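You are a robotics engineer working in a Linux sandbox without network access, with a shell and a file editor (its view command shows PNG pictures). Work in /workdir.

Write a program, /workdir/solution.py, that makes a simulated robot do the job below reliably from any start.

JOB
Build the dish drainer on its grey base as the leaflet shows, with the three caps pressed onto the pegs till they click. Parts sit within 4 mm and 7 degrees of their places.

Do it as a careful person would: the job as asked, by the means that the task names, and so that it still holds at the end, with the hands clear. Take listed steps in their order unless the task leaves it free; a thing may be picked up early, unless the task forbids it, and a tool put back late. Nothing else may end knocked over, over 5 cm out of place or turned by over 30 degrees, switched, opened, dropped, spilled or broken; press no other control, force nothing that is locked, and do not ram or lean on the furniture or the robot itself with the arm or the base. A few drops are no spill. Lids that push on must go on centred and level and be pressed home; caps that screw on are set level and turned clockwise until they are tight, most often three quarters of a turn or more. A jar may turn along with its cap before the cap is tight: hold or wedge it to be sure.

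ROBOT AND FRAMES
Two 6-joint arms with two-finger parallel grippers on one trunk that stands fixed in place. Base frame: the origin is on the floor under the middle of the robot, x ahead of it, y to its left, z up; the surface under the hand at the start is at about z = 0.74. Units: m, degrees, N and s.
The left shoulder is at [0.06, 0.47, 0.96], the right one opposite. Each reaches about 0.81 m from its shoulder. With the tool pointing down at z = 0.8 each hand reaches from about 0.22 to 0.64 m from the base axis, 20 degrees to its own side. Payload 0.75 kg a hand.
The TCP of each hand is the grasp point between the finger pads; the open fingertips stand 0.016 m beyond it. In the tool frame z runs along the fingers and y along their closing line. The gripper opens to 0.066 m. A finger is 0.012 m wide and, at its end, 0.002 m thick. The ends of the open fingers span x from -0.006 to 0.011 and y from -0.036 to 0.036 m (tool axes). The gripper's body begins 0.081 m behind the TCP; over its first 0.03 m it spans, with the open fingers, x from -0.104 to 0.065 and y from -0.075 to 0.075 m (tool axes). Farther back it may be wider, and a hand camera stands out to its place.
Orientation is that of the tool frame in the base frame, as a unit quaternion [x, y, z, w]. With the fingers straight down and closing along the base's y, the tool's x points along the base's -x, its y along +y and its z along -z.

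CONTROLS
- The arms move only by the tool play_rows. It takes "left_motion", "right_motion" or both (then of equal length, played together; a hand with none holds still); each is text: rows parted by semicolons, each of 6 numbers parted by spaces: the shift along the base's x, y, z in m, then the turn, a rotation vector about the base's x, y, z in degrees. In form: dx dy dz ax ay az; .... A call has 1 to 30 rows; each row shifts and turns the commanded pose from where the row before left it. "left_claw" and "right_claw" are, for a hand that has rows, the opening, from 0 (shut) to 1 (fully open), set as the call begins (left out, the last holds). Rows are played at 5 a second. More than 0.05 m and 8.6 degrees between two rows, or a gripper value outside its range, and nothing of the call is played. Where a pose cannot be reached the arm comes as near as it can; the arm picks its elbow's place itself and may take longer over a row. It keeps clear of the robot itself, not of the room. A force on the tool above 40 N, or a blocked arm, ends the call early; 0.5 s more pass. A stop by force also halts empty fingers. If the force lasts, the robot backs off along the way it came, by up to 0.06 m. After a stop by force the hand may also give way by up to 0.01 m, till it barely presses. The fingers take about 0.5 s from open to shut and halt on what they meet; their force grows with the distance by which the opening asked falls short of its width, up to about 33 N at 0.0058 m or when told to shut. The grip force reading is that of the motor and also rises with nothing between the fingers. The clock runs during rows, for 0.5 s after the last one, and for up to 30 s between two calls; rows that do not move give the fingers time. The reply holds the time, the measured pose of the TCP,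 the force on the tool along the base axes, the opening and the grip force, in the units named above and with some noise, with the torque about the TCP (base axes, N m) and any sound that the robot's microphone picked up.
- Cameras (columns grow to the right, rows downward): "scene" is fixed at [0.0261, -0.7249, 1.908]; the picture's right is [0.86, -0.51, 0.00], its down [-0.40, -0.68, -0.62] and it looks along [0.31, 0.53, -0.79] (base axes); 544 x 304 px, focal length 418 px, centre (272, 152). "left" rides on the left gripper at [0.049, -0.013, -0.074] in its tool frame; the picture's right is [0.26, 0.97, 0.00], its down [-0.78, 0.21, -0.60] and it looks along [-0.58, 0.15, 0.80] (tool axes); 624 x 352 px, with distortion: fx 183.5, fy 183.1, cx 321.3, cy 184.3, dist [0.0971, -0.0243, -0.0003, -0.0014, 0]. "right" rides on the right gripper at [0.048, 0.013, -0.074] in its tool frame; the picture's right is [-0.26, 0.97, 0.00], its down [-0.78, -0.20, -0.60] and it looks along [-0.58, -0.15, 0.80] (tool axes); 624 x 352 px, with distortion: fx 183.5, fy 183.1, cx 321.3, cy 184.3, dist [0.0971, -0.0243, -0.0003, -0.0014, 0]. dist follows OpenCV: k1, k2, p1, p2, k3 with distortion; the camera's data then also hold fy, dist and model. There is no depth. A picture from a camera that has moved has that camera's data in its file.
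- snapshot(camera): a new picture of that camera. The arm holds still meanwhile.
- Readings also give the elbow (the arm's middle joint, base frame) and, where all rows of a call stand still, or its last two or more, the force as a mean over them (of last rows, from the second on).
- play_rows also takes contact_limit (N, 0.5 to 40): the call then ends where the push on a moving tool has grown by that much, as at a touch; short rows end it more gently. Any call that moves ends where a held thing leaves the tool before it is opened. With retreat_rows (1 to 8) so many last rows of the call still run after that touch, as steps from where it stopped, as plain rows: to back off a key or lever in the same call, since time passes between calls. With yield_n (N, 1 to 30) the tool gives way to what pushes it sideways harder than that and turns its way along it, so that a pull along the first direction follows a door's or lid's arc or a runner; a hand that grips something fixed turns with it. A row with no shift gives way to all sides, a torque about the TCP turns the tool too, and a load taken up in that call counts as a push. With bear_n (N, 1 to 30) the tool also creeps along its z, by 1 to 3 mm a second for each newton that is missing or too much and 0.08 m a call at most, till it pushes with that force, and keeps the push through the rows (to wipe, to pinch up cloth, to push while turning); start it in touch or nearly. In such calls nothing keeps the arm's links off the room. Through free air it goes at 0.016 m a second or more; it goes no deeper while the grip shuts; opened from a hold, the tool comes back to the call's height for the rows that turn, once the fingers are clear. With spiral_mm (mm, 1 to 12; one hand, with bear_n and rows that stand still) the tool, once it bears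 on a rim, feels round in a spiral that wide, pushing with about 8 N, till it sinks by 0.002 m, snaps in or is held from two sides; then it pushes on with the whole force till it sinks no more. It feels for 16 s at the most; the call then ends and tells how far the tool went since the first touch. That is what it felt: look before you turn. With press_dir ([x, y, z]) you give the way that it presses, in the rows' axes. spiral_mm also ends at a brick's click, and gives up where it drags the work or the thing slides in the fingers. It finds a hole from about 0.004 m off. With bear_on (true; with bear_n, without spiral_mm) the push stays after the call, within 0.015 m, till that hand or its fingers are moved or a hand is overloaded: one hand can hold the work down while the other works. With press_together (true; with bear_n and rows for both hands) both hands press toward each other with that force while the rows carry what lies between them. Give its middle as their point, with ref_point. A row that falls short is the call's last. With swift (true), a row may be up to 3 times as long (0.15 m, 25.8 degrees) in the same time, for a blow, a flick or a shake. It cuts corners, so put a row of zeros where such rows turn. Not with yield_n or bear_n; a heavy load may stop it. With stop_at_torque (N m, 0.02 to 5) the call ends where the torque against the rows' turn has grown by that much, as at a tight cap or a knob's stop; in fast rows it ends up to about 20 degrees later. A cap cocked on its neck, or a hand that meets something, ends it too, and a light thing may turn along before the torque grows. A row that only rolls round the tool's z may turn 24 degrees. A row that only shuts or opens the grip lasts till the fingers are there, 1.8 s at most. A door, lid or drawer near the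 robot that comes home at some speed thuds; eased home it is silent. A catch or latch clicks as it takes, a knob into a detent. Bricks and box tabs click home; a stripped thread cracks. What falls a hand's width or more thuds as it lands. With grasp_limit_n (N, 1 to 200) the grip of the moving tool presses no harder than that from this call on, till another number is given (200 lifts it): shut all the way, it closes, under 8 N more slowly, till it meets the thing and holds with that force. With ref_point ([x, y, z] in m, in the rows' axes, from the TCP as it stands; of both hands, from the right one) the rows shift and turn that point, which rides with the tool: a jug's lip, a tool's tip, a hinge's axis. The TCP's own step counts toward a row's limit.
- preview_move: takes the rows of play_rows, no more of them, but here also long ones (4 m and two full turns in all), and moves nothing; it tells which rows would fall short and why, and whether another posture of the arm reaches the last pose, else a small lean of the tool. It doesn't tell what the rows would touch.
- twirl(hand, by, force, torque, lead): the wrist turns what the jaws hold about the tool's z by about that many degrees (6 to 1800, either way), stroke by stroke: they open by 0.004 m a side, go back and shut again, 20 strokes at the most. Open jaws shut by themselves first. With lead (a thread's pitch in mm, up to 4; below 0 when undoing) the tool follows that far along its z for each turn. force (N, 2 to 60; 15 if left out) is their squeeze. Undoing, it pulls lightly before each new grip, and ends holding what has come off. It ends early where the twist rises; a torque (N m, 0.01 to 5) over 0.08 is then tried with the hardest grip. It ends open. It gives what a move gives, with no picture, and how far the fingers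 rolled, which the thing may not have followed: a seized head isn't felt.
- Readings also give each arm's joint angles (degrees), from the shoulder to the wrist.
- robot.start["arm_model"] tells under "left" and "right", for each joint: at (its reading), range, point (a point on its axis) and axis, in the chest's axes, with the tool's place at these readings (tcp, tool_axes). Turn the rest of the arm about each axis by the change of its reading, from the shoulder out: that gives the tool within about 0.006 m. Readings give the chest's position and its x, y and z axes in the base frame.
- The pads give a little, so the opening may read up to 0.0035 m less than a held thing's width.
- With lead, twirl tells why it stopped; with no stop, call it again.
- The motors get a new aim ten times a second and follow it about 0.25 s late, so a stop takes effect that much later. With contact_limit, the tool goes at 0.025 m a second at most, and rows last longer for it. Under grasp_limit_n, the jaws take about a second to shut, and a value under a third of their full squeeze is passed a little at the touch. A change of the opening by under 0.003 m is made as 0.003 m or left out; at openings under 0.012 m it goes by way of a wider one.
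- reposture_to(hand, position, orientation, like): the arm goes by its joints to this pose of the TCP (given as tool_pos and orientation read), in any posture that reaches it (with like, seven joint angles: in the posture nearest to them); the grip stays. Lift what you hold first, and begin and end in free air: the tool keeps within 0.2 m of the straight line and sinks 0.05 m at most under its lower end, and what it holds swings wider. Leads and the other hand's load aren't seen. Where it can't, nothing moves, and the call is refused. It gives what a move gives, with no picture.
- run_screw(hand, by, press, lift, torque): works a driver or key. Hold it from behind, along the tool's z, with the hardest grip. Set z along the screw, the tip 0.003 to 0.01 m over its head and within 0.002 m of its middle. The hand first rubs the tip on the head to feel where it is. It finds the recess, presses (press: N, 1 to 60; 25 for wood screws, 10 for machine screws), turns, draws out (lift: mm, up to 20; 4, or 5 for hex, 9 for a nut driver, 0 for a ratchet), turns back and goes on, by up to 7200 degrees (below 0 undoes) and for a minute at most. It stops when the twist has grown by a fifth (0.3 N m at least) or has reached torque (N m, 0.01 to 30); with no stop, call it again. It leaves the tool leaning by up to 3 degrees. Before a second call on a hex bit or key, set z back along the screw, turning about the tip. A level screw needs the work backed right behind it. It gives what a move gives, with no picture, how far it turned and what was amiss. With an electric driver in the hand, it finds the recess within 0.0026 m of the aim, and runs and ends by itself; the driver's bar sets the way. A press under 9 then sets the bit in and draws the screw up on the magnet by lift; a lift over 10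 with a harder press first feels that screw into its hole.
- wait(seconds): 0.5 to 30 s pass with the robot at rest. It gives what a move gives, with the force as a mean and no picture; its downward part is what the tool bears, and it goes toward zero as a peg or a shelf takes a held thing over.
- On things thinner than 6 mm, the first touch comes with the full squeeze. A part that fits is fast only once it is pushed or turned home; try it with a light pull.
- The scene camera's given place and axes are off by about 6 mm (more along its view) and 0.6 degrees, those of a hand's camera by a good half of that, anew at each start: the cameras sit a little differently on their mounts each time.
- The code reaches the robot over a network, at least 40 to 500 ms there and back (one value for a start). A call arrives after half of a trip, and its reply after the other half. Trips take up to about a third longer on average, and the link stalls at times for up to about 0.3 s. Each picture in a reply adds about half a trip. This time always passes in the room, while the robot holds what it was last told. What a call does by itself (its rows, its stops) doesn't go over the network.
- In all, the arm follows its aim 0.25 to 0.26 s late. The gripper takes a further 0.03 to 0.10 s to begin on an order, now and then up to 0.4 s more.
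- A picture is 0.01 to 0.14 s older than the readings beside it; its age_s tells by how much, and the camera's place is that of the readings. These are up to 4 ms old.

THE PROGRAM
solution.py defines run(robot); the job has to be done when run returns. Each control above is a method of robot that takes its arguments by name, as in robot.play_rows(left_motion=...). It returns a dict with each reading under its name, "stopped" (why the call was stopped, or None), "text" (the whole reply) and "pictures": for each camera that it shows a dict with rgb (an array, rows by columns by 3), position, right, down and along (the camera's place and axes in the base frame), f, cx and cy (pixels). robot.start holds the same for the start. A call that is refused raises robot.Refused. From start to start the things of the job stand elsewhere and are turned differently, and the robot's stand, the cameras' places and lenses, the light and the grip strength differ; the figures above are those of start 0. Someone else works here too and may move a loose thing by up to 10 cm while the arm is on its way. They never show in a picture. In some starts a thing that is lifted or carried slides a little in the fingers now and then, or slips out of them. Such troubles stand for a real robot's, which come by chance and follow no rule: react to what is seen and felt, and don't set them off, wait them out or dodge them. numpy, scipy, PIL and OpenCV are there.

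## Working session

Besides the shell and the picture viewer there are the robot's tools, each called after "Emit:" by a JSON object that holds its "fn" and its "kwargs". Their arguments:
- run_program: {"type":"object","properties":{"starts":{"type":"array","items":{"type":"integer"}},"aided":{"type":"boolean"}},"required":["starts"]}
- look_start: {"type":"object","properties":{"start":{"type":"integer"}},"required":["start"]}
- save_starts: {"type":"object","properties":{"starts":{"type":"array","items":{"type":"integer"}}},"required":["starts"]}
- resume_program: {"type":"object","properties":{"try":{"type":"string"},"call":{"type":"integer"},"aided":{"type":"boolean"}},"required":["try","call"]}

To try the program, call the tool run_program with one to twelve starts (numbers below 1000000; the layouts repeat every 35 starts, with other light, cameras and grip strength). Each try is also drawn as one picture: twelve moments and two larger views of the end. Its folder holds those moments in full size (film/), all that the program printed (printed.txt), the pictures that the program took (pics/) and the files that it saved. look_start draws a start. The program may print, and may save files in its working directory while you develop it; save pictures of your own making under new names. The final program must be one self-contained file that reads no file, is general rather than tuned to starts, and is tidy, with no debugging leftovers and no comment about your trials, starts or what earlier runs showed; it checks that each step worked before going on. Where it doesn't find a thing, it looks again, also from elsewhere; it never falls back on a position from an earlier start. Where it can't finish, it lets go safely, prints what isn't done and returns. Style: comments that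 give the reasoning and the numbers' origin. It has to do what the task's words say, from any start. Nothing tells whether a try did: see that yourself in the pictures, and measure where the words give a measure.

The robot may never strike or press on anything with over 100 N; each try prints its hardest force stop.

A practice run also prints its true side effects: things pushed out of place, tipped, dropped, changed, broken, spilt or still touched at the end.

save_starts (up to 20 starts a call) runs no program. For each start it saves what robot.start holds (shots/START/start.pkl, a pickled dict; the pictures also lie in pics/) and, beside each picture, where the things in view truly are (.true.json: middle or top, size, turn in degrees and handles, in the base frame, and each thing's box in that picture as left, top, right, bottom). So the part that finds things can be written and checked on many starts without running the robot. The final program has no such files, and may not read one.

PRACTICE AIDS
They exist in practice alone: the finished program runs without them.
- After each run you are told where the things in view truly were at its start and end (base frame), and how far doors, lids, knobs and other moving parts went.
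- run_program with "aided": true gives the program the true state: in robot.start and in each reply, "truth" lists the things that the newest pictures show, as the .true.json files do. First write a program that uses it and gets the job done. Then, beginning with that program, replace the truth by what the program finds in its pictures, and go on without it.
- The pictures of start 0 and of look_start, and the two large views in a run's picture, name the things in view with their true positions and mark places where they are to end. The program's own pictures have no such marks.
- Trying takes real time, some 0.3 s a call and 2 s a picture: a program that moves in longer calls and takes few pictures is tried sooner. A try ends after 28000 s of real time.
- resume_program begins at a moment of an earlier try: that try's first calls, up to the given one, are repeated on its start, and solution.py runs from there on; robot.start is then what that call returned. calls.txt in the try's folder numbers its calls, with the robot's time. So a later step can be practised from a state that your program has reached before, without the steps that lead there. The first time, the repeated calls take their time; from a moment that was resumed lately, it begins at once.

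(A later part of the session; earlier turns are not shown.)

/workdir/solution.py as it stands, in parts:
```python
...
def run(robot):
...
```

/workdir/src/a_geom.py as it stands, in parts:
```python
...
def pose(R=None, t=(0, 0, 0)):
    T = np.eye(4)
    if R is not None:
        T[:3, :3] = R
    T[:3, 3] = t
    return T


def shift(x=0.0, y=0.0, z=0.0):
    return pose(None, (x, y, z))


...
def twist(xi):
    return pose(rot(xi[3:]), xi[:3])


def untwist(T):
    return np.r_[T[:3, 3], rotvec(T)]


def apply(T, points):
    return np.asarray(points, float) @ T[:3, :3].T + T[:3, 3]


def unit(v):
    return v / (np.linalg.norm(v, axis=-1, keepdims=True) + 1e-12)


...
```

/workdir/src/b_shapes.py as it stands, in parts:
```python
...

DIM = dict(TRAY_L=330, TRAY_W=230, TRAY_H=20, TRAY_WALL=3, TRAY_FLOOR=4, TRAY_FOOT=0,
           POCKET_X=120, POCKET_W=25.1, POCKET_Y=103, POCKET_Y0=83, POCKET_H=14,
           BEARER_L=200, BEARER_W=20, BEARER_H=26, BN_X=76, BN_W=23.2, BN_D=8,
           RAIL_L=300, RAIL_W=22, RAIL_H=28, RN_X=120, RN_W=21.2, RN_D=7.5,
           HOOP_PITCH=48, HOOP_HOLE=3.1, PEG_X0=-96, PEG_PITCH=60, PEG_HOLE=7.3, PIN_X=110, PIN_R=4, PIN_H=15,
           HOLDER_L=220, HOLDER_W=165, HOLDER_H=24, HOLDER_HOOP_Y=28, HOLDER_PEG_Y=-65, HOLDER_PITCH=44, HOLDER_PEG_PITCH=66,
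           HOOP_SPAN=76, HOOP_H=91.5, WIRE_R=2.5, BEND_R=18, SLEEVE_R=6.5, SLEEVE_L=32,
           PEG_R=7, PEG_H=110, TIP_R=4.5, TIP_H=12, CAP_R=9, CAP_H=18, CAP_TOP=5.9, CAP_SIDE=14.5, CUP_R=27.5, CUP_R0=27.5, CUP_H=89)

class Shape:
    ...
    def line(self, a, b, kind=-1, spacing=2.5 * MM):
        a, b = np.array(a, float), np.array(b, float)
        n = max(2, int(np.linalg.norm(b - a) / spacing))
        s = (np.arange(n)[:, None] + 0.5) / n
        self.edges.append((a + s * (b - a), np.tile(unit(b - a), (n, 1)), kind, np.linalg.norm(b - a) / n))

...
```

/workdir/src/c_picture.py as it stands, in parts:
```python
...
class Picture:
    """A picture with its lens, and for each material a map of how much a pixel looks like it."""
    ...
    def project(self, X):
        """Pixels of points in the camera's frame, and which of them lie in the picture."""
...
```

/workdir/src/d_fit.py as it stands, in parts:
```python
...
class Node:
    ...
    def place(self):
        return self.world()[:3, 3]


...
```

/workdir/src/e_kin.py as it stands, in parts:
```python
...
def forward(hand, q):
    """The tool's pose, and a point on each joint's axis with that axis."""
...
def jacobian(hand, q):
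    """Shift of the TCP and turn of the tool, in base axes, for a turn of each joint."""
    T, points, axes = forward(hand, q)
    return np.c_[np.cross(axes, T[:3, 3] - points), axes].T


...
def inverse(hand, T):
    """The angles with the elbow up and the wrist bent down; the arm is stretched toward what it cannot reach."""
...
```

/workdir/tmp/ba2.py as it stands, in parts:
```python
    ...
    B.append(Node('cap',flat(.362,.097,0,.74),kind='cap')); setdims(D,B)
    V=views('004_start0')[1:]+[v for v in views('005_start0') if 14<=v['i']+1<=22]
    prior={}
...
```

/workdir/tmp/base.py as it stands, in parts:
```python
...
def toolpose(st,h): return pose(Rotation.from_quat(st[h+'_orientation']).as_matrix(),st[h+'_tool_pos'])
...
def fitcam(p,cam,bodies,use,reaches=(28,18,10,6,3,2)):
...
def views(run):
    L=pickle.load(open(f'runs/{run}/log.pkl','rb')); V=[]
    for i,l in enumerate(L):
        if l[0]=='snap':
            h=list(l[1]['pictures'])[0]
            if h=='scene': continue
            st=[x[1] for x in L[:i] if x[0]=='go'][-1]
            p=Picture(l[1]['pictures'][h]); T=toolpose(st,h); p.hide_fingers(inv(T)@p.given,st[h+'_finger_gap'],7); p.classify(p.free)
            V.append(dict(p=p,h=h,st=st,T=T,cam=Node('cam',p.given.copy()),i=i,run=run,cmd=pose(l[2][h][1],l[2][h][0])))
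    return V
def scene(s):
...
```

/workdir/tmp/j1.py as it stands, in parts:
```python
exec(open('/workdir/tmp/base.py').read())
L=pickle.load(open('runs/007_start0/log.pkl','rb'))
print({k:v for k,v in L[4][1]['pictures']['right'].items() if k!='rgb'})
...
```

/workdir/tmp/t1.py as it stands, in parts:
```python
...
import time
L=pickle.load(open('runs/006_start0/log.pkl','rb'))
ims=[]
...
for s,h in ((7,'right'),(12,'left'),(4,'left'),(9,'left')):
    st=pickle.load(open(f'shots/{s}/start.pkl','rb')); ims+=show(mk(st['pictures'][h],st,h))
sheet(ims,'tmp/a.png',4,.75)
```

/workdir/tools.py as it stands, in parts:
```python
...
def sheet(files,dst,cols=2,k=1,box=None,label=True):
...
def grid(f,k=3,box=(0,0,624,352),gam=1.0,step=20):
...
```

View /workdir/tmp/a.png

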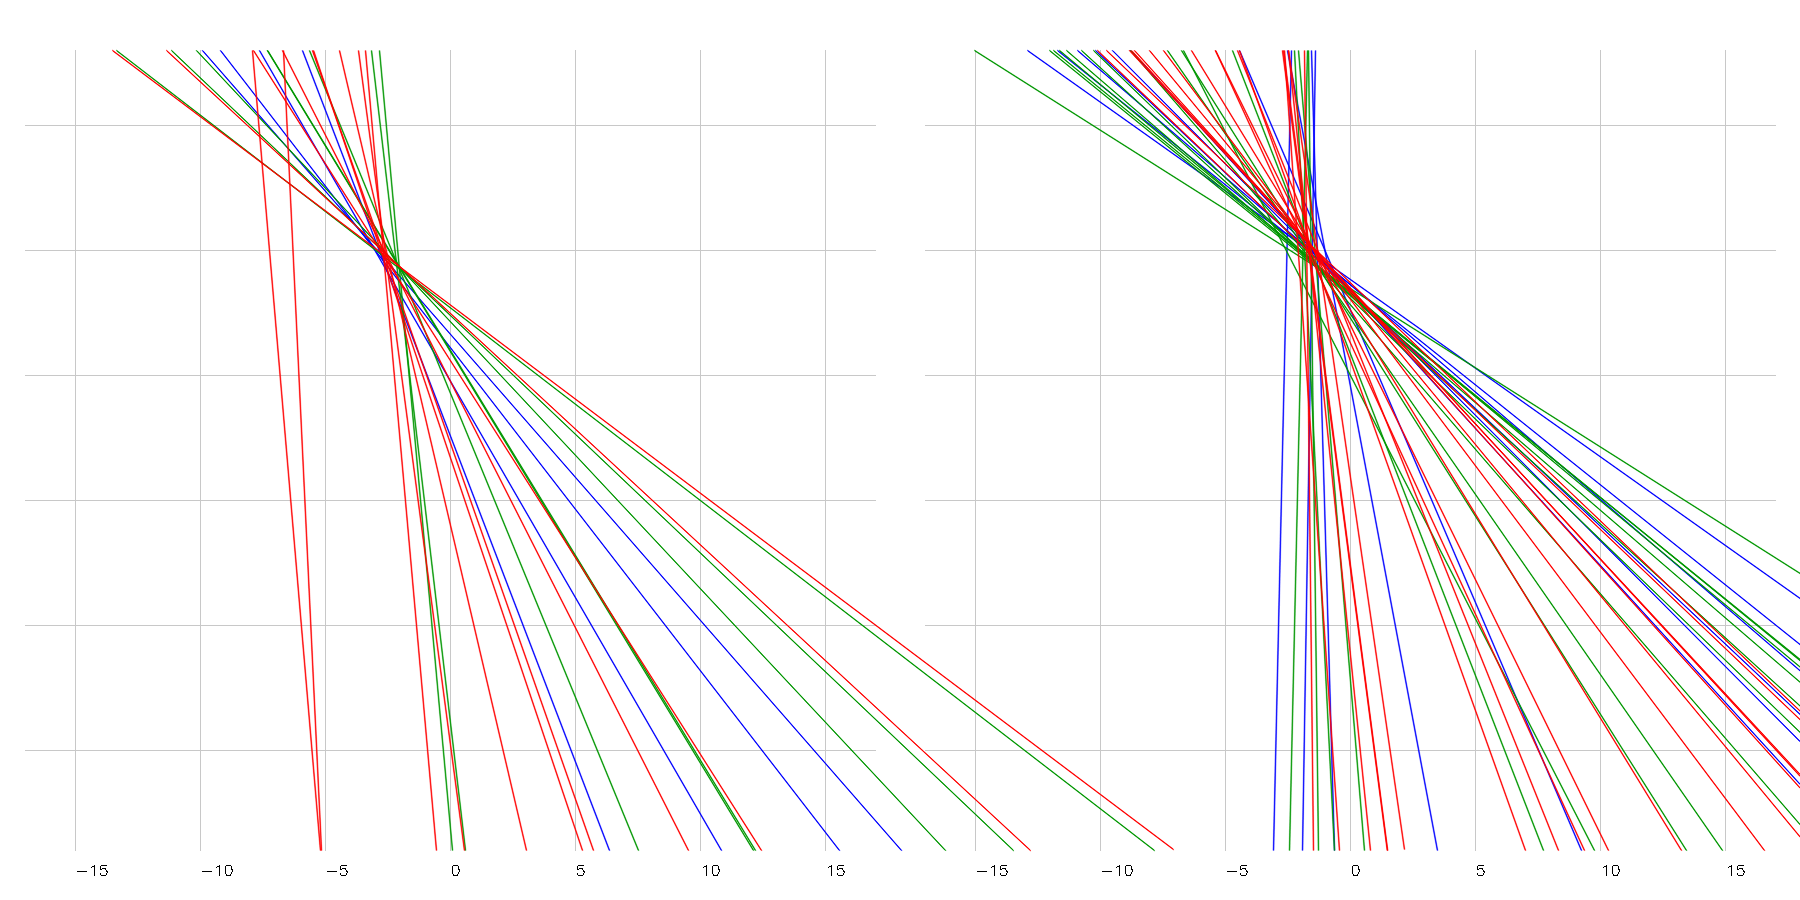

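```bash
cd /workdir; python - <<'E'
s=open('src/b_shapes.py').read()
for a,b in (('TRAY_L=330, TRAY_W=230, TRAY_H=20','TRAY_L=325, TRAY_W=227.2, TRAY_H=19.8'),('TRAY_FOOT=0','TRAY_FOOT=0.5'),('POCKET_Y=103','POCKET_Y=102.7'),('BN_W=23.2','BN_W=23.4'),('RN_W=21.2, RN_D=7.5','RN_W=20.8, RN_D=7'),('PIN_X=110, PIN_R=4','PIN_X=108, PIN_R=3.7'),('HOLDER_L=220, HOLDER_W=165, HOLDER_H=24','HOLDER_L=219.3, HOLDER_W=164.5, HOLDER_H=23.7'),('WIRE_R=2.5','WIRE_R=2.7'),('SLEEVE_R=6.5, SLEEVE_L=32','SLEEVE_R=6.4, SLEEVE_L=31'),('PEG_H=110, TIP_R=4.5, TIP_H=12','PEG_H=108, TIP_R=4.5, TIP_H=11.5'),('CAP_R=9, CAP_H=18, CAP_TOP=5.9','CAP_R=8.9, CAP_H=17.6, CAP_TOP=6.3'),('CUP_R=27.5, CUP_R0=27.5, CUP_H=89','CUP_R=27, CUP_H=88')):
    assert a in s,a; s=s.replace(a,b)
open('src/b_shapes.py','w').write(s)
E
cat > tmp/j4.py <<'E'
exec(open('/workdir/tmp/base.py').read())
s=int(sys.argv[1]); B=scene(s)
for b,T in zip(B,pickle.load(open(f'tmp/ba{s}.pkl','rb'))[1]): b.T=T
V=views(f'007_start{s}'); cams=pickle.load(open(f'tmp/cam{s}.pkl','rb')); out=[]
for v,c in zip(V,cams):
    v['cam'].T=c[1]; o=fitcam(v['p'],v['cam'],B,B,(5,3,2,2))
    if o: out.append(dict(h=v['h'],T=v['T'],given=v['p'].given,cam=v['cam'].T,H=o.H,good=o.good,cmd=v['cmd'],st={k:x for k,x in v['st'].items() if k.startswith(v['h'])},i=v['i']))
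pickle.dump(out,open(f'tmp/fit{s}.pkl','wb')); print(s,np.median([o['good'] for o in out]))
E
export OMP_NUM_THREADS=1 OPENBLAS_NUM_THREADS=1; (python tmp/j4.py 0; python tmp/j4.py 9)& python tmp/j4.py 4; wait
cat > tmp/j5.py <<'E'
exec(open('/workdir/tmp/base.py').read())
from scipy.optimize import least_squares
def grav(h,q):
    T,P,A=forward(h,q); ms=[(1,(P[1]+P[2])/2,.8),(2,(P[2]+P[4])/2,.7),(4,P[4]+.09*T[:3,2],.8),(5,P[4]+.1*T[:3,2]+.04*T[:3,0],.15)]
    return np.array([sum(m*9.81*A[j]@np.cross(c-P[j],-UP) for k,c,m in ms if k>=j) for j in range(6)])
for s in (0,4,9):
  for h in HANDS:
    F=[f for f in pickle.load(open(f'tmp/fit{s}.pkl','rb')) if f['h']==h and f['good']>.62]
    for f in F:
        f['M']=inv(f['T'])@f['given']; f['q']=inverse(h,f['T']); f['g']=grav(h,f['q']); f['L']=np.linalg.cholesky(np.linalg.inv(np.linalg.inv(f['H'])*4+np.diag(np.r_[[.0003]*3,[.001]*3]**2))).T
        f['tau']=jacobian(h,f['q']).T@np.r_[f['st'][h+'_contact_force'],f['st'][h+'_torque']]
    M=F[0]['M']
    def err(x,f):
        dq=x[:6]+x[12:18]*f['g']
        return untwist(inv(f['cam'])@twist(x[18:24])@forward(h,f['q']+dq)[0]@inv(forward(h,f['q'])[0])@f['given']@twist(x[6:12]))
    for name,pri in (('off',np.r_[[3*DEG]*6,[.003]*3,[.5*DEG]*3,[1e-7]*6,[1e-7]*6]),('off+sag',np.r_[[3*DEG]*6,[.003]*3,[.5*DEG]*3,[2*DEG]*6,[1e-7]*6]),('+base',np.r_[[3*DEG]*6,[.003]*3,[.5*DEG]*3,[2*DEG]*6,[.005]*3,[.5*DEG]*3])):
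        r=least_squares(lambda z:np.r_[np.concatenate([f['L']@err(z*pri,f)*(.3 if n<35 else 1) for n,f in enumerate(F)]),z],np.zeros(24),loss='soft_l1'); x=r.x*pri
        E=np.array([err(x,f) for f in F])*np.r_[[1000]*3,[1/DEG]*3]
        print(s,h,name,'rms',np.sqrt((E[-22:]**2).mean(0)),'steps sd',E[:33].std(0),'\n    off',x[:6]/DEG,'mount',x[6:9]*1000,x[9:12]/DEG,'sag',x[12:18]/DEG,'base',x[18:21]*1000,x[21:]/DEG)
E
python tmp/j5.py
```

```text
4 0.7341329562715685
0 0.8022021014978762
9 0.763729355843852
0 left off rms [1.47 0.85 1.43 0.14 0.14 0.13] steps sd [0.21 0.24 0.12 0.03 0.03 0.02] 
    off [ 1.4   0.46 -0.45 -2.86  1.59 -1.05] mount [ 1.12  1.87 -2.81] [-0.08 -0.13 -0.17] sag [-0. -0.  0. -0.  0. -0.] base [0. 0. 0.] [-0.  0. -0.]
0 left off+sag rms [1.35 0.93 1.31 0.14 0.13 0.13] steps sd [0.21 0.24 0.12 0.03 0.03 0.03] 
    off [ 1.4   0.67 -0.12 -2.86  1.56 -1.06] mount [ 1.23  1.88 -3.1 ] [-0.   -0.11 -0.14] sag [ 0.   -0.02 -0.11 -1.26  0.19 -0.1 ] base [0. 0. 0.] [-0.  0. -0.]
0 left +base rms [0.79 0.67 0.45 0.12 0.12 0.09] steps sd [0.22 0.23 0.1  0.03 0.03 0.02] 
    off [ 1.18  0.19 -0.11 -2.95  1.4  -1.59] mount [-0.11  0.02 -2.27] [-0.09 -0.05 -0.1 ] sag [-0.    0.    0.1   0.09 -0.17 -0.08] base [7.3  0.87 2.29] [-0.14 -0.23 -0.37]
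0 right off rms [0.57 0.73 0.89 0.1  0.12 0.1 ] steps sd [0.11 0.16 0.14 0.02 0.03 0.03] 
    off [-1.14  0.41 -0.32  2.22  1.35 -0.83] mount [-0.7   0.89 -4.19] [-0.07  0.18  0.15] sag [-0. -0.  0. -0.  0.  0.] base [ 0. -0. -0.] [0. 0. 0.]
0 right off+sag rms [0.44 0.68 0.7  0.12 0.11 0.12] steps sd [0.11 0.18 0.13 0.02 0.03 0.03] 
    off [-1.15  0.85 -2.39  2.2   1.32 -0.83] mount [-0.56  0.78 -4.07] [-0.04  0.19  0.17] sag [ 0.   -0.07  0.57 -0.26  0.19 -0.41] base [ 0. -0. -0.] [0. 0. 0.]
0 right +base rms [0.26 0.34 0.4  0.08 0.1  0.1 ] steps sd [0.1  0.17 0.12 0.02 0.03 0.02] 
    off [-0.76  0.15 -1.18  2.16  1.21 -0.28] mount [ 0.63 -0.09 -3.55] [-0.08  0.02 -0.02] sag [-0.   -0.02  0.37  0.01  0.01 -0.28] base [ 2.26 -0.08  1.68] [0.15 0.1  0.15]
4 left off rms [1.34 1.76 0.87 0.26 0.18 0.16] steps sd [0.37 0.22 0.24 0.05 0.04 0.04] 
    off [-1.73  0.56 -0.1   4.38 -0.76  1.62] mount [ 3.68 -1.59 -2.72] [-0.01  0.27  0.24] sag [ 0.  0.  0.  0. -0.  0.] base [-0. -0.  0.] [ 0. -0.  0.]
4 left off+sag rms [1.23 1.77 0.85 0.26 0.17 0.15] steps sd [0.37 0.22 0.25 0.05 0.04 0.04] 
    off [-1.74  0.35  0.05  4.39 -0.76  1.58] mount [ 3.67 -1.53 -2.62] [0.02 0.26 0.26] sag [ 0.    0.03 -0.03 -0.03 -0.29  0.24] base [-0. -0. -0.] [ 0. -0.  0.]
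4 left +base rms [0.62 0.52 0.34 0.06 0.09 0.06] steps sd [0.37 0.23 0.24 0.05 0.04 0.05] 
    off [-0.99  0.36 -0.24  4.08 -0.73  2.15] mount [ 5.23 -2.3  -2.69] [ 0.01 -0.02 -0.  ] sag [-0.    0.    0.08 -0.1  -0.18  0.13] base [ 3.65  3.78 -4.41] [ 0.43 -0.49 -0.26]
4 right off rms [1.04 0.72 0.49 0.1  0.16 0.11] steps sd [0.81 0.59 0.4  0.09 0.12 0.09] 
    off [ 0.66 -0.15  0.3  -1.53 -0.4  -0.13] mount [-1.88 -1.52 -3.41] [-0.18  0.    0.04] sag [-0.  0. -0. -0. -0. -0.] base [-0.  0. -0.] [-0. -0. -0.]
4 right off+sag rms [1.02 0.71 0.48 0.1  0.15 0.11] steps sd [0.8  0.59 0.39 0.09 0.12 0.09] 
    off [ 0.66 -0.13  0.32 -1.53 -0.39 -0.13] mount [-1.89 -1.47 -3.46] [-0.2   0.01  0.04] sag [-0.   -0.   -0.01  0.21 -0.08  0.02] base [-0.  0. -0.] [-0. -0. -0.]
4 right +base rms [0.89 0.59 0.47 0.08 0.14 0.11] steps sd [0.71 0.49 0.38 0.07 0.11 0.09] 
    off [ 0.5  -0.1   0.08 -1.5  -0.28 -0.29] mount [-2.37 -0.95 -4.12] [-0.18  0.07  0.1 ] sag [ 0.   -0.    0.03  0.02 -0.15  0.01] base [-0.28  0.27 -1.74] [-0.05 -0.05 -0.01]
9 left off rms [0.9  0.89 0.56 0.09 0.09 0.08] steps sd [0.12 0.12 0.12 0.02 0.02 0.01] 
    off [ 0.81 -0.29  0.35 -2.75 -0.58  0.73] mount [-0.71  0.18 -4.66] [-0.09  0.1   0.13] sag [ 0.  0.  0.  0. -0. -0.] base [-0.  0.  0.] [-0. -0.  0.]
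9 left off+sag rms [0.77 0.82 0.43 0.12 0.11 0.08] steps sd [0.12 0.12 0.12 0.02 0.02 0.01] 
    off [ 0.79 -0.61  0.17 -2.73 -0.57  0.7 ] mount [-0.66  0.16 -4.41] [-0.09  0.09  0.13] sag [ 0.    0.04  0.07  0.18 -0.2   0.19] base [-0.  0.  0.] [-0. -0.  0.]
9 left +base rms [0.5  0.57 0.22 0.08 0.09 0.04] steps sd [0.12 0.11 0.12 0.02 0.02 0.01] 
    off [ 0.89  0.43 -0.61 -2.8  -0.49  0.9 ] mount [-0.6   0.01 -3.45] [-0.03  0.04  0.12] sag [ 0.   -0.02  0.07 -0.05  0.05  0.02] base [-0.78  2.01  1.03] [ 0.01 -0.12  0.11]
9 right off rms [1.   0.67 0.78 0.09 0.11 0.11] steps sd [0.11 0.11 0.11 0.02 0.01 0.01] 
    off [-0.34 -0.59  1.07  1.78 -1.53  1.56] mount [-0.68 -2.66 -3.05] [-0.36  0.45  0.24] sag [ 0.  0.  0.  0. -0. -0.] base [-0. -0. -0.] [ 0. -0. -0.]
9 right off+sag rms [0.96 0.62 0.62 0.09 0.1  0.1 ] steps sd [0.11 0.1  0.11 0.02 0.01 0.01] 
    off [-0.34 -0.91  0.48  1.76 -1.51  1.51] mount [-0.6  -2.91 -2.5 ] [-0.36  0.42  0.31] sag [-0.    0.03  0.19  0.36 -0.15  0.31] base [-0. -0. -0.] [ 0. -0. -0.]
9 right +base rms [0.81 0.54 0.36 0.08 0.1  0.1 ] steps sd [0.11 0.1  0.11 0.02 0.01 0.01] 
    off [-0.22 -0.42  0.34  1.7  -1.33  1.49] mount [-0.16 -1.48 -2.4 ] [-0.25  0.34  0.27] sag [ 0.    0.01  0.06 -0.09 -0.08  0.14] base [-1.63 -0.25 -1.03] [ 0.11  0.02 -0.14]
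```

```bash
cd /workdir; export OMP_NUM_THREADS=1 OPENBLAS_NUM_THREADS=1; cat > tmp/j6.py <<'E'
exec(open('/workdir/tmp/j5.py').read().split('for s in (0')[0])
def fk(h,q,X):
    T=shift(*SHOULDER[h]); links=(np.zeros(3), UPPER_ARM, np.zeros(3), (FOREARM, 0, 0), np.zeros(3), (HAND_LENGTH, 0, 0))
    for a,ang,l,x in zip(JOINT_AXES,q-np.array([0,0,np.pi/2,0,0,0]),links,X): T=T@twist(x)@pose(rot(a*ang))@shift(*l)
    return T@pose(TOOL_AXES)
for s in (0,4,9):
  for h in HANDS:
    F=[f for f in pickle.load(open(f'tmp/fit{s}.pkl','rb')) if f['h']==h and f['good']>.62]; F=F[:-23][::8]+F[-23:]
    for f in F:
        f['q']=inverse(h,f['T']); f['g']=grav(h,f['q']); f['L']=np.linalg.cholesky(np.linalg.inv(np.linalg.inv(f['H'])*4+np.diag(np.r_[[.0002]*3,[.0005]*3]**2))).T; f['M']=inv(forward(h,f['q'])[0])@f['given']
    def err(x,f): return untwist(inv(f['cam'])@fk(h,f['q']+x[:6]+x[12:18]*f['g'],x[18:].reshape(6,6))@f['M']@twist(x[6:12]))
    b=np.r_[[3*DEG]*6,[.003]*3,[.4*DEG]*3]; Z=[1e-7]
    for name,pri in (('off',np.r_[b,Z*42]),('base',np.r_[b,Z*6,[.004]*3,[.3*DEG]*3,Z*30]),('pos',np.r_[b,Z*6,([.002]*3+Z*3)*6]),('rot',np.r_[b,Z*6,(Z*3+[.4*DEG]*3)*6]),('pos+rot',np.r_[b,Z*6,([.002]*3+[.3*DEG]*3)*6]),('all',np.r_[b,[.3*DEG]*6,([.002]*3+[.3*DEG]*3)*6])):
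        f0=np.array([f['L']@err(pri*0,f) for f in F]); z=np.zeros(54)
        res=lambda z:np.concatenate([f['L']@err(z*pri,f) for f in F])
        for it in range(4):
            r=res(z); J=np.array([(res(z+e*1e-3)-r)*1e3 for e in np.eye(54)]).T; w=1/(1+r**2/9) if it else np.ones(len(r))
            H=J.T@(J*w[:,None])+np.eye(54); z=z-np.linalg.solve(H,J.T@(w*r)+z)
        x=z*pri; E=np.array([err(x,f) for f in F])*np.r_[[1000]*3,[1/DEG]*3]
        print(s,h,name,'evid %.0f'%((9*np.log1p(res(z)**2/9)).sum()+z@z+np.linalg.slogdet(H)[1]),'rms',np.sqrt((E**2).mean(0)),'mount',x[6:9]*1000, (x[18:].reshape(6,6)[:,:3]*1000).round(1).tolist() if name=='pos' else '')
E
python tmp/j6.py
```

```text
0 left off evid 713 rms [1.33 0.82 1.4  0.14 0.13 0.12] mount [ 1.    2.13 -3.07] 
0 left base evid 317 rms [0.78 0.65 0.39 0.11 0.12 0.08] mount [-0.11 -0.15 -2.07] 
0 left pos evid 335 rms [0.72 0.58 0.37 0.13 0.1  0.09] mount [-0.03 -0.35 -2.06] [[7.5, 2.2, 0.3], [1.0, 0.0, 0.3], [-0.1, 0.0, -0.4], [-0.5, 0.0, -0.2], [-0.5, -0.5, 1.6], [-0.4, -0.5, -0.6]]
0 left rot evid 646 rms [1.3  1.06 1.35 0.13 0.13 0.11] mount [ 0.87  2.24 -3.11] 
0 left pos+rot evid 336 rms [0.67 0.54 0.32 0.11 0.1  0.07] mount [-0.09 -0.18 -1.79] 
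0 left all evid 342 rms [0.64 0.5  0.31 0.1  0.09 0.07] mount [-0.07 -0.3  -1.61] 
0 right off evid 481 rms [0.54 0.73 0.81 0.1  0.11 0.09] mount [-0.71  0.98 -4.43] 
0 right base evid 355 rms [0.26 0.36 0.41 0.07 0.09 0.1 ] mount [ 0.67 -0.05 -3.58] 
0 right pos evid 351 rms [0.29 0.41 0.34 0.08 0.09 0.09] mount [ 0.53 -0.46 -3.57] [[5.9, -1.3, -0.3], [-0.3, -0.0, -0.3], [-0.4, -0.0, -1.7], [-0.6, -0.0, 1.6], [-0.6, -0.3, -0.0], [-0.7, -0.3, 1.0]]
0 right rot evid 475 rms [0.54 0.54 0.74 0.08 0.1  0.09] mount [-0.7   0.86 -4.14] 
0 right pos+rot evid 357 rms [0.32 0.37 0.3  0.07 0.09 0.08] mount [ 0.74 -0.17 -3.79] 
0 right all evid 360 rms [0.33 0.36 0.31 0.07 0.09 0.09] mount [ 0.7  -0.38 -3.5 ] 
4 left off evid 543 rms [1.36 2.   0.89 0.34 0.18 0.17] mount [ 3.37 -1.51 -2.47] 
4 left base evid 208 rms [0.63 0.54 0.33 0.07 0.09 0.06] mount [ 5.24 -2.71 -2.28] 
4 left pos evid 402 rms [0.93 1.11 0.55 0.17 0.15 0.1 ] mount [ 4.21 -2.3  -2.72] [[-1.3, -2.2, 0.7], [2.2, -0.4, 0.7], [0.1, -0.4, -0.1], [-0.8, -0.4, -2.5], [-0.8, -0.9, 1.0], [-0.2, -0.9, -1.5]]
4 left rot evid 295 rms [0.91 0.51 0.44 0.07 0.1  0.06] mount [ 4.3  -2.41 -2.39] 
4 left pos+rot evid 245 rms [0.58 0.47 0.33 0.06 0.09 0.05] mount [ 5.03 -2.81 -2.18] 
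4 left all evid 252 rms [0.58 0.44 0.3  0.05 0.09 0.05] mount [ 4.99 -2.28 -2.75] 
4 right off evid 227 rms [0.97 0.7  0.48 0.1  0.14 0.1 ] mount [-1.93 -1.5  -3.33] 
4 right base evid 212 rms [0.77 0.56 0.46 0.07 0.12 0.1 ] mount [-2.51 -0.9  -4.35] 
4 right pos evid 221 rms [0.82 0.57 0.35 0.08 0.13 0.1 ] mount [-2.1  -1.32 -3.19] [[-1.3, -0.5, -0.3], [0.4, 0.8, -0.3], [0.0, 0.8, 0.2], [0.3, 0.8, -0.8], [0.3, -0.1, 0.3], [-0.8, -0.1, -0.0]]
4 right rot evid 217 rms [0.87 0.64 0.39 0.08 0.13 0.1 ] mount [-2.1  -1.56 -3.63] 
4 right pos+rot evid 230 rms [0.77 0.5  0.38 0.06 0.12 0.09] mount [-2.36 -1.68 -3.14] 
4 right all evid 235 rms [0.7  0.44 0.35 0.05 0.11 0.08] mount [-2.32 -1.39 -3.43] 
9 left off evid 366 rms [0.89 0.9  0.53 0.13 0.1  0.09] mount [-0.62  0.24 -4.69] 
9 left base evid 214 rms [0.46 0.61 0.29 0.11 0.09 0.05] mount [-0.59  0.01 -3.4 ] 
9 left pos evid 230 rms [0.45 0.62 0.27 0.11 0.09 0.05] mount [-0.59 -0.52 -2.86] [[-2.9, 1.4, 0.7], [-0.9, 0.2, 0.7], [0.0, 0.2, -0.1], [0.0, 0.2, 0.1], [0.0, -0.3, -0.2], [-0.8, -0.3, 0.4]]
9 left rot evid 312 rms [0.78 0.81 0.5  0.13 0.08 0.08] mount [-0.57 -0.09 -4.71] 
9 left pos+rot evid 232 rms [0.38 0.57 0.24 0.11 0.06 0.04] mount [-0.57 -0.48 -2.96] 
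9 left all evid 233 rms [0.35 0.46 0.21 0.08 0.06 0.04] mount [-0.68 -0.05 -3.4 ] 
9 right off evid 434 rms [0.93 0.66 0.76 0.1  0.1  0.11] mount [-0.69 -2.63 -3.12] 
9 right base evid 265 rms [0.77 0.52 0.43 0.08 0.1  0.09] mount [-0.23 -1.78 -1.91] 
9 right pos evid 263 rms [0.77 0.59 0.34 0.08 0.1  0.09] mount [-0.22 -2.1  -2.04] [[-2.2, -1.9, -0.5], [-1.4, 0.2, -0.5], [-0.2, 0.2, -0.5], [-0.2, 0.2, 0.2], [-0.2, -0.3, -0.6], [-0.2, -0.3, 1.5]]
9 right rot evid 383 rms [0.85 0.66 0.78 0.1  0.1  0.09] mount [-0.64 -2.85 -2.64] 
9 right pos+rot evid 276 rms [0.77 0.59 0.3  0.08 0.1  0.09] mount [-0.09 -1.96 -1.96] 
9 right all evid 288 rms [0.77 0.59 0.3  0.08 0.1  0.09] mount [-0.09 -1.92 -1.99] 
```

```bash
cd /workdir; python - <<'E'
import tools,glob
f=sorted(glob.glob('runs/007_start9/pics/*right.png'))
g=sorted(glob.glob('runs/007_start9/pics/*left.png'))
tools.sheet([tools.grid(f[44],5,(170,100,510,280),.6),tools.grid(g[45],5,(130,100,470,280),.6)],'tmp/a.png',cols=1)
E
```

```text
(no output)
```

View /workdir/tmp/a.png

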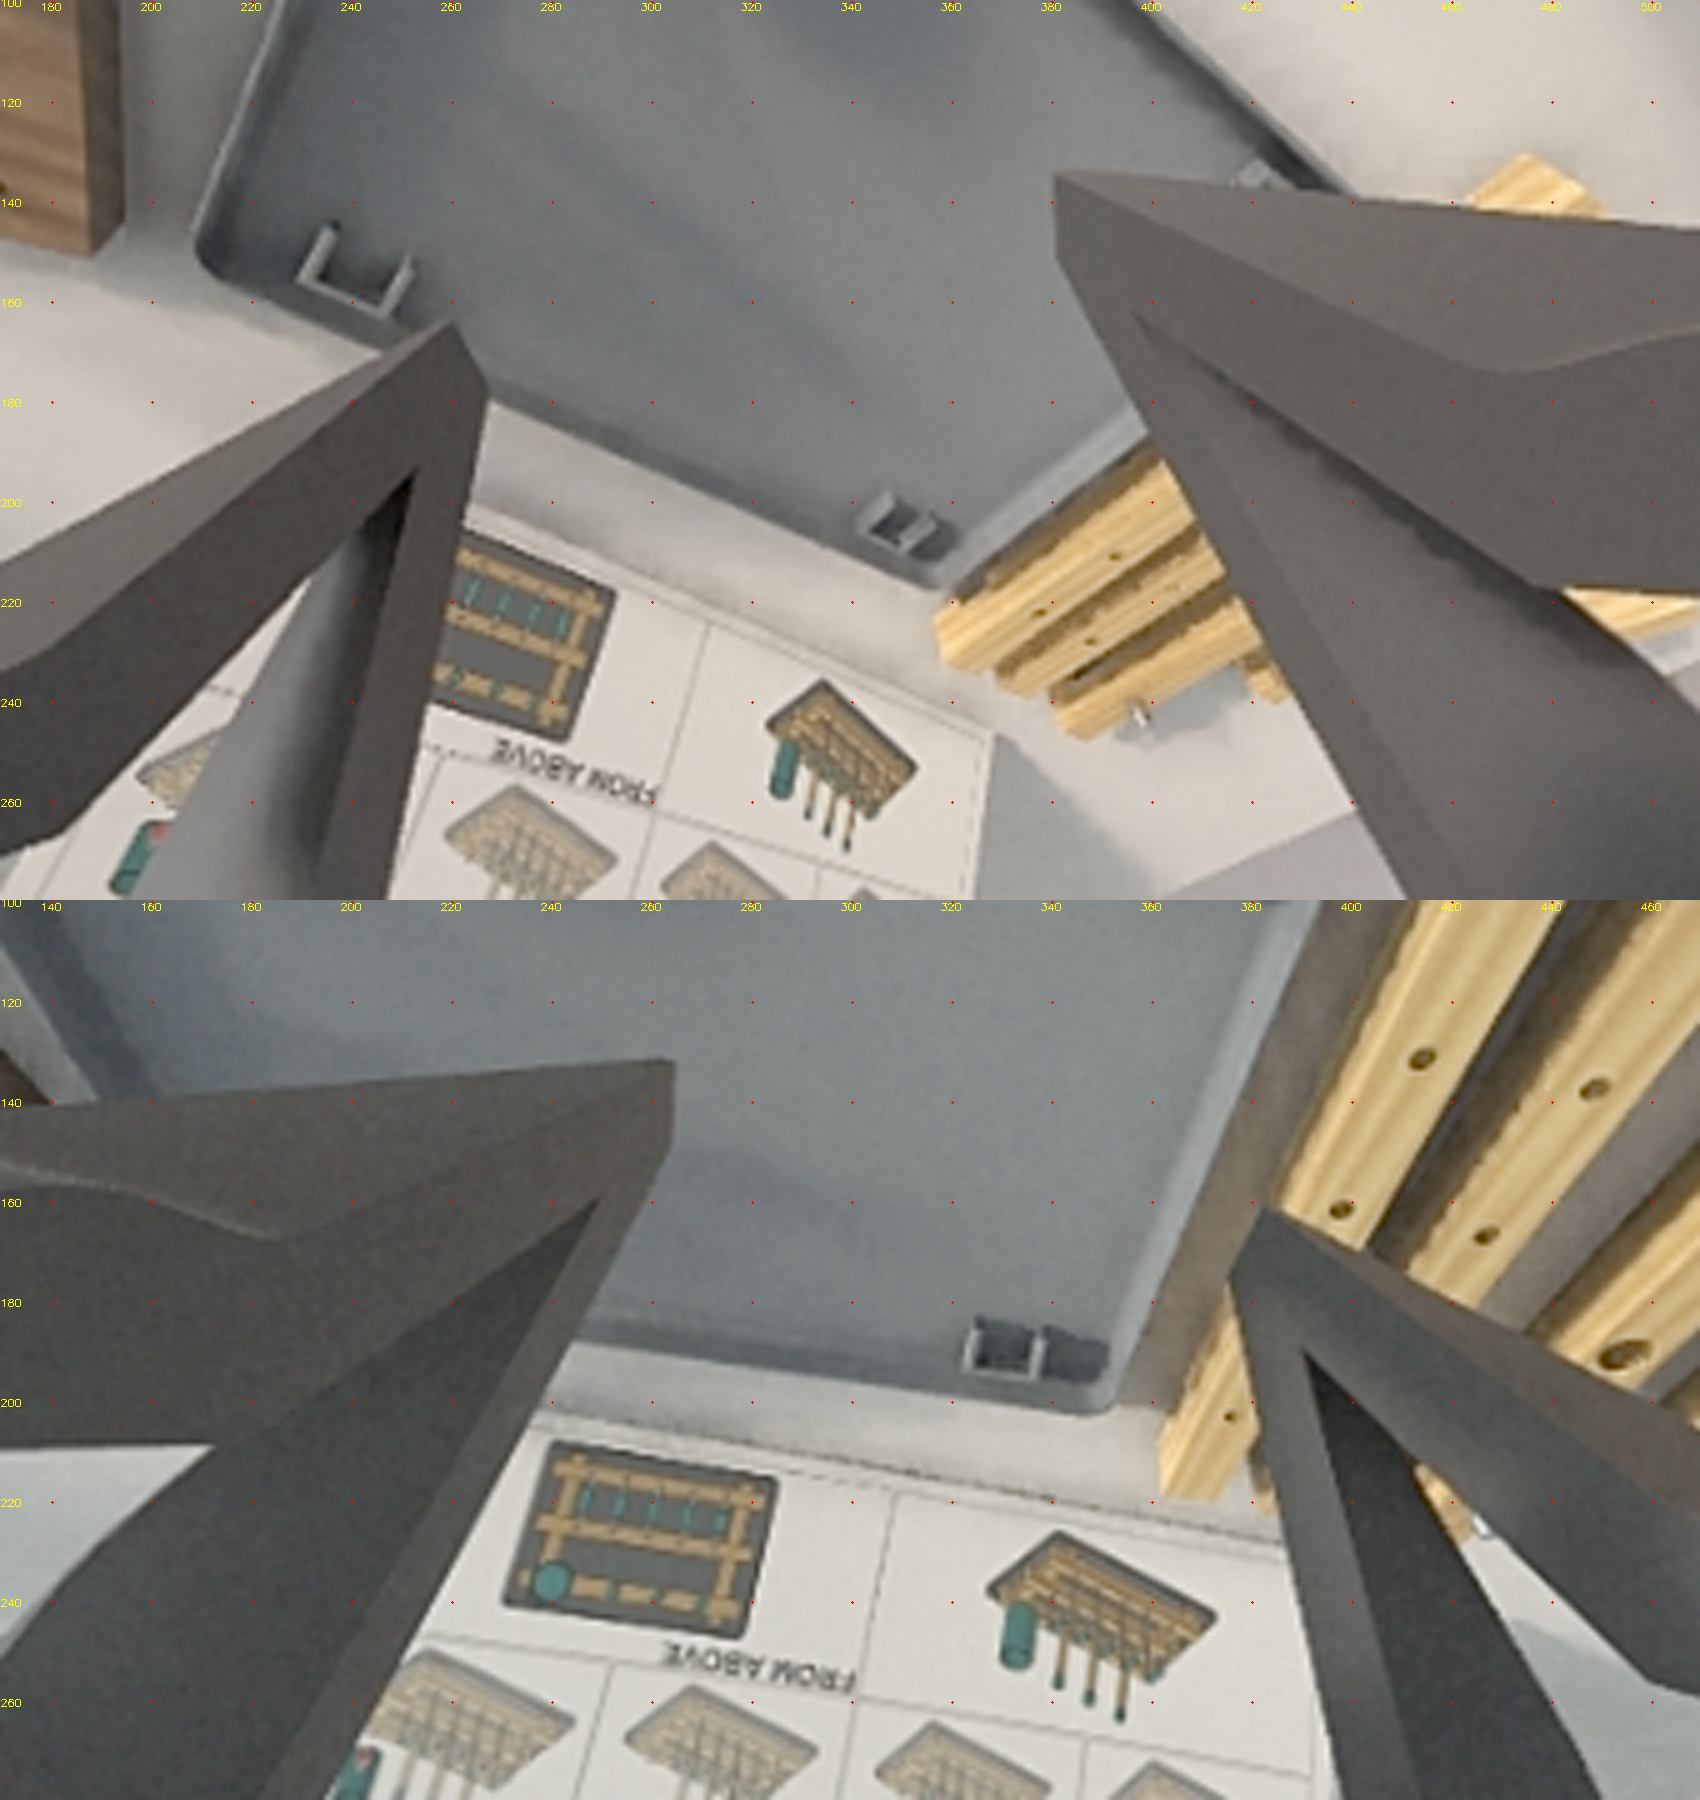

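```bash
cd /workdir; export OMP_NUM_THREADS=1 OPENBLAS_NUM_THREADS=1; cat > tmp/f1.py <<'E'
exec(open('/workdir/tmp/base.py').read())
from scipy.optimize import least_squares
# lines: tip A-B, upper A2-C, lower B-Dd
X0=np.array([7.5,0,17, -1.1,0,17, 2., 14.,20., -12.,4.])
def lines(x,side,gap):
    A=x[0:3];B=x[3:6];A2=np.array([A[0],x[6],A[2]]);C=np.array([x[7],x[8],-20]);Dd=np.array([x[9],x[10],-25])
    out=[]
    for a,b,n,lo in((A,B,4,.2),(A2,C,14,.08),(B,Dd,14,.08)):
        s=np.linspace(lo,1-lo,n)[:,None]; out.append(np.c_[a+s*(b-a),np.tile(unit(b-a),(n,1))])
    o=np.vstack(out); o[:,1]+=gap*500; o[:,[1,4]]*=side; o[:,:3]*=MM
    return o
def proj(x,v,m):
    C=inv(v['M']@twist(m)); o=np.vstack([lines(x,s,v['gap']) for s in(1,-1)])
    uv=v['p'].project(apply(C,o[:,:3]))[0]; t=unit(v['p'].project(apply(C,o[:,:3]+o[:,3:]*1e-4))[0]-uv); n=np.c_[-t[:,1],t[:,0]]
    sg=np.r_[[1]*4,[-1]*14,[1]*14]; sg=np.r_[sg,-sg]
    return uv,n*sg[:,None]
def match(v,uv,n,r):
    s=np.arange(-2*r-2,2*r+3)/2; xy=(uv[:,None]+s[:,None]*n[:,None]).astype(np.float32)
    g=cv2.remap(v['grey'],xy[...,0],xy[...,1],cv2.INTER_LINEAR); d=(g[:,2:]-g[:,:-2])*SG; s=s[1:-1]
    b=np.argmax((d*np.exp(-.5*(s/r)**2))[:,1:-1],1)+1; k=np.arange(len(b)); a,bb,c=d[k,b-1],d[k,b],d[k,b+1]
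    off=s[b]+np.clip(.25*(a-c)/np.minimum(a-2*bb+c,-1e-6),-.5,.5); return uv+off[:,None]*n, np.maximum(bb,0)/(np.maximum(bb,0)+8)
V=[];keys={}
def add(key,pic,st,h):
    p=Picture(pic); V.append(dict(p=p,grey=cv2.GaussianBlur(p.rgb.mean(2),(0,0),.6),gap=st[h+'_finger_gap'],M=inv(toolpose(st,h))@p.given,k=keys.setdefault(key,len(keys)),h=h))
for s in range(35):
    st=pickle.load(open(f'shots/{s}/start.pkl','rb'))
    for h in HANDS: add((s,h),st['pictures'][h],st,h)
for run in('004_start0','005_start0','006_start0','007_start0','007_start4','007_start9'):
    L=pickle.load(open(f'runs/{run}/log.pkl','rb')); n=0
    for i,l in enumerate(L):
        if l[0]=='snap' and 'scene' not in l[1]['pictures']:
            h=list(l[1]['pictures'])[0]; st=[x[1] for x in L[:i] if x[0]=='go'][-1]; n+=1
            if st[h+'_finger_gap']<.06 or n%15==0: add((int(run.split('start')[1]),h),l[1]['pictures'][h],st,h)
print([(v['h'][0],v['gap']) for v in V if v['gap']<.06])
for h in HANDS:
    Ms=np.array([untwist(inv(V[HANDS.index(h)]['M'])@v['M']) for v in V if v['h']==h]); M=V[HANDS.index(h)]['M']@twist(Ms.mean(0)); print(h,Ms.std(0)*1000,np.array2string(M[:3]*[1,1,1,1000],precision=4))
    for v in V:
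        if v['h']==h: v['M']=M
x=X0.copy(); m=np.zeros((len(keys),6)); m[:,2]=-.001; sig=np.r_[.002,.002,.003,[.25*DEG]*3]
uv,n=proj(x,V[0],m[0]); SG=1; a=match(V[0],uv,n,12)[1].mean(); SG=-1; SG=1 if a>match(V[0],uv,n,12)[1].mean() else -1; print('SG',SG)
mu=np.zeros(6)
for r in (16,12,8,6,4,3,3,2,2):
    for v in V: uv,n=proj(x,v,m[v['k']]); v['goal'],v['w']=match(v,uv,n,r); v['n']=n
    for it in range(3):
        N=11+6+6*len(keys); H=np.zeros((N,N)); g=np.zeros(N); E=[]
        for v in V:
            f=lambda x,mm:((v['goal']-proj(x,v,mm)[0])*v['n']).sum(1); mm=m[v['k']]; e=f(x,mm)
            if it==0: v['J']=np.array([(e-f(x+d*1e-3,mm))*1e3 for d in np.eye(11)]+[(e-f(x,mm+d*1e-6))*1e6 for d in np.eye(6)]).T
            J=v['J']; c=max(.4,r/(2+1.5*it)); w=v['w']/(1+(e/c)**2)**2/c**2; ix=np.r_[:11,17+6*v['k']:23+6*v['k']]
            H[np.ix_(ix,ix)]+=J.T@(J*w[:,None]); g[ix]+=J.T@(w*e); E.append(e)
        for k in range(len(keys)):
            ix=np.r_[11:17,17+6*k:23+6*k]; J=np.c_[-np.eye(6),np.eye(6)]/sig[:,None]; H[np.ix_(ix,ix)]+=J.T@J; g[ix]-=J.T@((m[k]-mu)/sig)
        H[:11,:11]+=np.eye(11)/9; g[:11]-=(x-X0)/9; ps=np.r_[1e-5,1e-5,.005,[1e-5]*3]; H[11:17,11:17]+=np.diag(1/ps**2); g[11:17]-=mu/ps**2
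        d=np.linalg.solve(H,g); x+=d[:11]; mu+=d[11:17]; m+=d[17:].reshape(-1,6)
    print(r,x,mu*1000,np.median(abs(np.array(E))))
print('sd',m.std(0)*np.r_[[1000]*3,[57]*3],'bad',[(k,round(np.median(abs(E[i])),2)) for k,i in keys.items() if np.median(abs(E[i]))>.2])
for s in(0,4,9):
    for h in HANDS: print(s,h,m[keys[(s,h)]]*np.r_[[1000]*3,[57]*3])
E
python tmp/f1.py
```

```text
[('l', 0.033), ('l', 0.003), ('l', 0.033), ('r', 0.0), ('r', 0.0), ('r', 0.033), ('r', 0.033), ('r', 0.009), ('r', 0.009), ('r', 0.009), ('r', 0.009), ('r', 0.009), ('r', 0.033), ('r', 0.033), ('r', 0.033), ('r', 0.0123), ('r', 0.0126), ('r', 0.0126), ('r', 0.0126), ('r', 0.0126), ('r', 0.0327), ('r', 0.0396), ('r', 0.0396), ('r', 0.0), ('r', 0.0), ('r', 0.0), ('r', 0.0), ('r', 0.0), ('r', 0.0399), ('r', 0.0546), ('r', 0.0546), ('r', 0.0546), ('r', 0.0546), ('r', 0.0546), ('l', 0.0459), ('l', 0.0459), ('l', 0.0192), ('l', 0.0192), ('l', 0.0189), ('l', 0.0189), ('l', 0.0189), ('l', 0.0459), ('l', 0.0399), ('l', 0.0399), ('l', 0.0216), ('l', 0.0216), ('l', 0.0216), ('l', 0.0216), ('l', 0.0216), ('l', 0.0396)]
left [0.19 0.19 0.38 1.01 0.99 0.94] [[  0.2562  -0.7757  -0.5768  48.5882]
 [  0.9666   0.2056   0.1529 -12.9161]
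 [ -0.      -0.5967   0.8024 -73.7702]]
right [0.44 0.44 0.35 0.99 1.19 0.88] [[ -0.2561  -0.7755  -0.577   48.1236]
 [  0.9666  -0.2056  -0.1527  12.7385]
 [ -0.0002  -0.5969   0.8023 -74.4566]]
SG 1
16 [  8.2    0.05  16.51  -1.79   0.18  16.95   1.75  15.67  17.34 -15.81   3.88] [ 0.   -0.   -0.12  0.    0.    0.  ] 0.46403128485191086
12 [  8.2    0.04  16.65  -1.64  -0.05  16.54   1.52  15.56  17.48 -16.21   3.9 ] [ 0.   -0.    0.18  0.    0.    0.  ] 0.29829653130146905
8 [  8.25   0.05  16.55  -1.54  -0.07  16.37   1.58  15.59  17.48 -16.23   3.95] [ 0.   -0.    0.07  0.    0.    0.  ] 0.2409478299220843
6 [  8.26   0.07  16.53  -1.5   -0.08  16.29   1.68  15.59  17.54 -16.22   3.97] [ 0. -0. -0.  0.  0.  0.] 0.2057082992367047
4 [  8.25   0.07  16.45  -1.48  -0.05  16.27   1.88  15.6   17.61 -16.16   3.98] [ 0.  -0.  -0.1  0.   0.   0. ] 0.1700856532858884
3 [  8.26   0.08  16.41  -1.47  -0.04  16.24   1.95  15.61  17.61 -16.14   3.99] [ 0.   -0.   -0.15 -0.    0.    0.  ] 0.15523255771814798
3 [  8.26   0.08  16.41  -1.47  -0.04  16.24   1.96  15.62  17.58 -16.12   3.98] [ 0.   -0.   -0.17  0.    0.    0.  ] 0.15649904000445536
2 [  8.27   0.09  16.39  -1.44  -0.04  16.2    2.01  15.64  17.58 -16.1    3.99] [ 0.   -0.   -0.21 -0.    0.    0.  ] 0.14231023493003075
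2 [  8.26   0.09  16.39  -1.45  -0.04  16.22   2.04  15.64  17.55 -16.09   3.99] [ 0.  -0.  -0.2 -0.   0.   0. ] 0.14515500239557821
sd [1.82 1.78 3.53 0.09 0.09 0.16] bad [((3, 'right'), np.float64(0.29)), ((4, 'right'), np.float64(0.23)), ((5, 'right'), np.float64(0.29)), ((14, 'right'), np.float64(0.2)), ((21, 'right'), np.float64(0.22))]
0 left [-0.47  0.37 -1.86  0.13  0.1  -0.13]
0 right [ 0.53 -0.27 -3.07  0.16 -0.08  0.15]
4 left [ 4.7  -2.29 -1.66  0.14  0.14  0.08]
4 right [-2.22 -1.49 -3.04  0.04  0.02  0.18]
9 left [-1.02  0.66 -3.42  0.15  0.07  0.25]
9 right [-0.46 -2.28 -1.2  -0.06  0.33  0.11]
```

```bash
cd /workdir; export OMP_NUM_THREADS=1; cat > tmp/t2.py <<'E'
exec(open('/workdir/tmp/base.py').read())
ims=[]
for s in (23,33,25,7,5,1,30,10,19,24,15,0):
    st=pickle.load(open(f'shots/{s}/start.pkl','rb')); p=Picture(st['pictures']['scene'])
    x,y=np.meshgrid(np.arange(1.1,0.05,-.003),np.arange(.85,-.85,-.003),indexing='ij')
    uv,ins=p.project(apply(inv(p.given),np.c_[x.ravel(),y.ravel(),np.full(x.size,.74)]))
    im=cv2.remap(p.rgb[...,::-1].astype(np.uint8).copy(),uv[:,0].reshape(x.shape).astype(np.float32),uv[:,1].reshape(x.shape).astype(np.float32),cv2.INTER_CUBIC)
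    t=[b for b in scene(s) if b.kind=='tray'][0].place()
    px=lambda X,Y:(int((.85-Y)/.003),int((1.1-X)/.003))
    for d in(-.25,.19): cv2.line(im,px(t[0]+d,.7),px(t[0]+d,-.7),(0,0,255))
    for h in HANDS: cv2.circle(im,px(*SHOULDER[h][:2]),int(.68/.003),(0,255,255))
    cv2.putText(im,str(s),(5,20),0,.7,(0,255,0),2); ims.append(im)
sheet(ims,'tmp/a.png',3,1.1)
E
python tmp/t2.py
```

```text
(no output)
```

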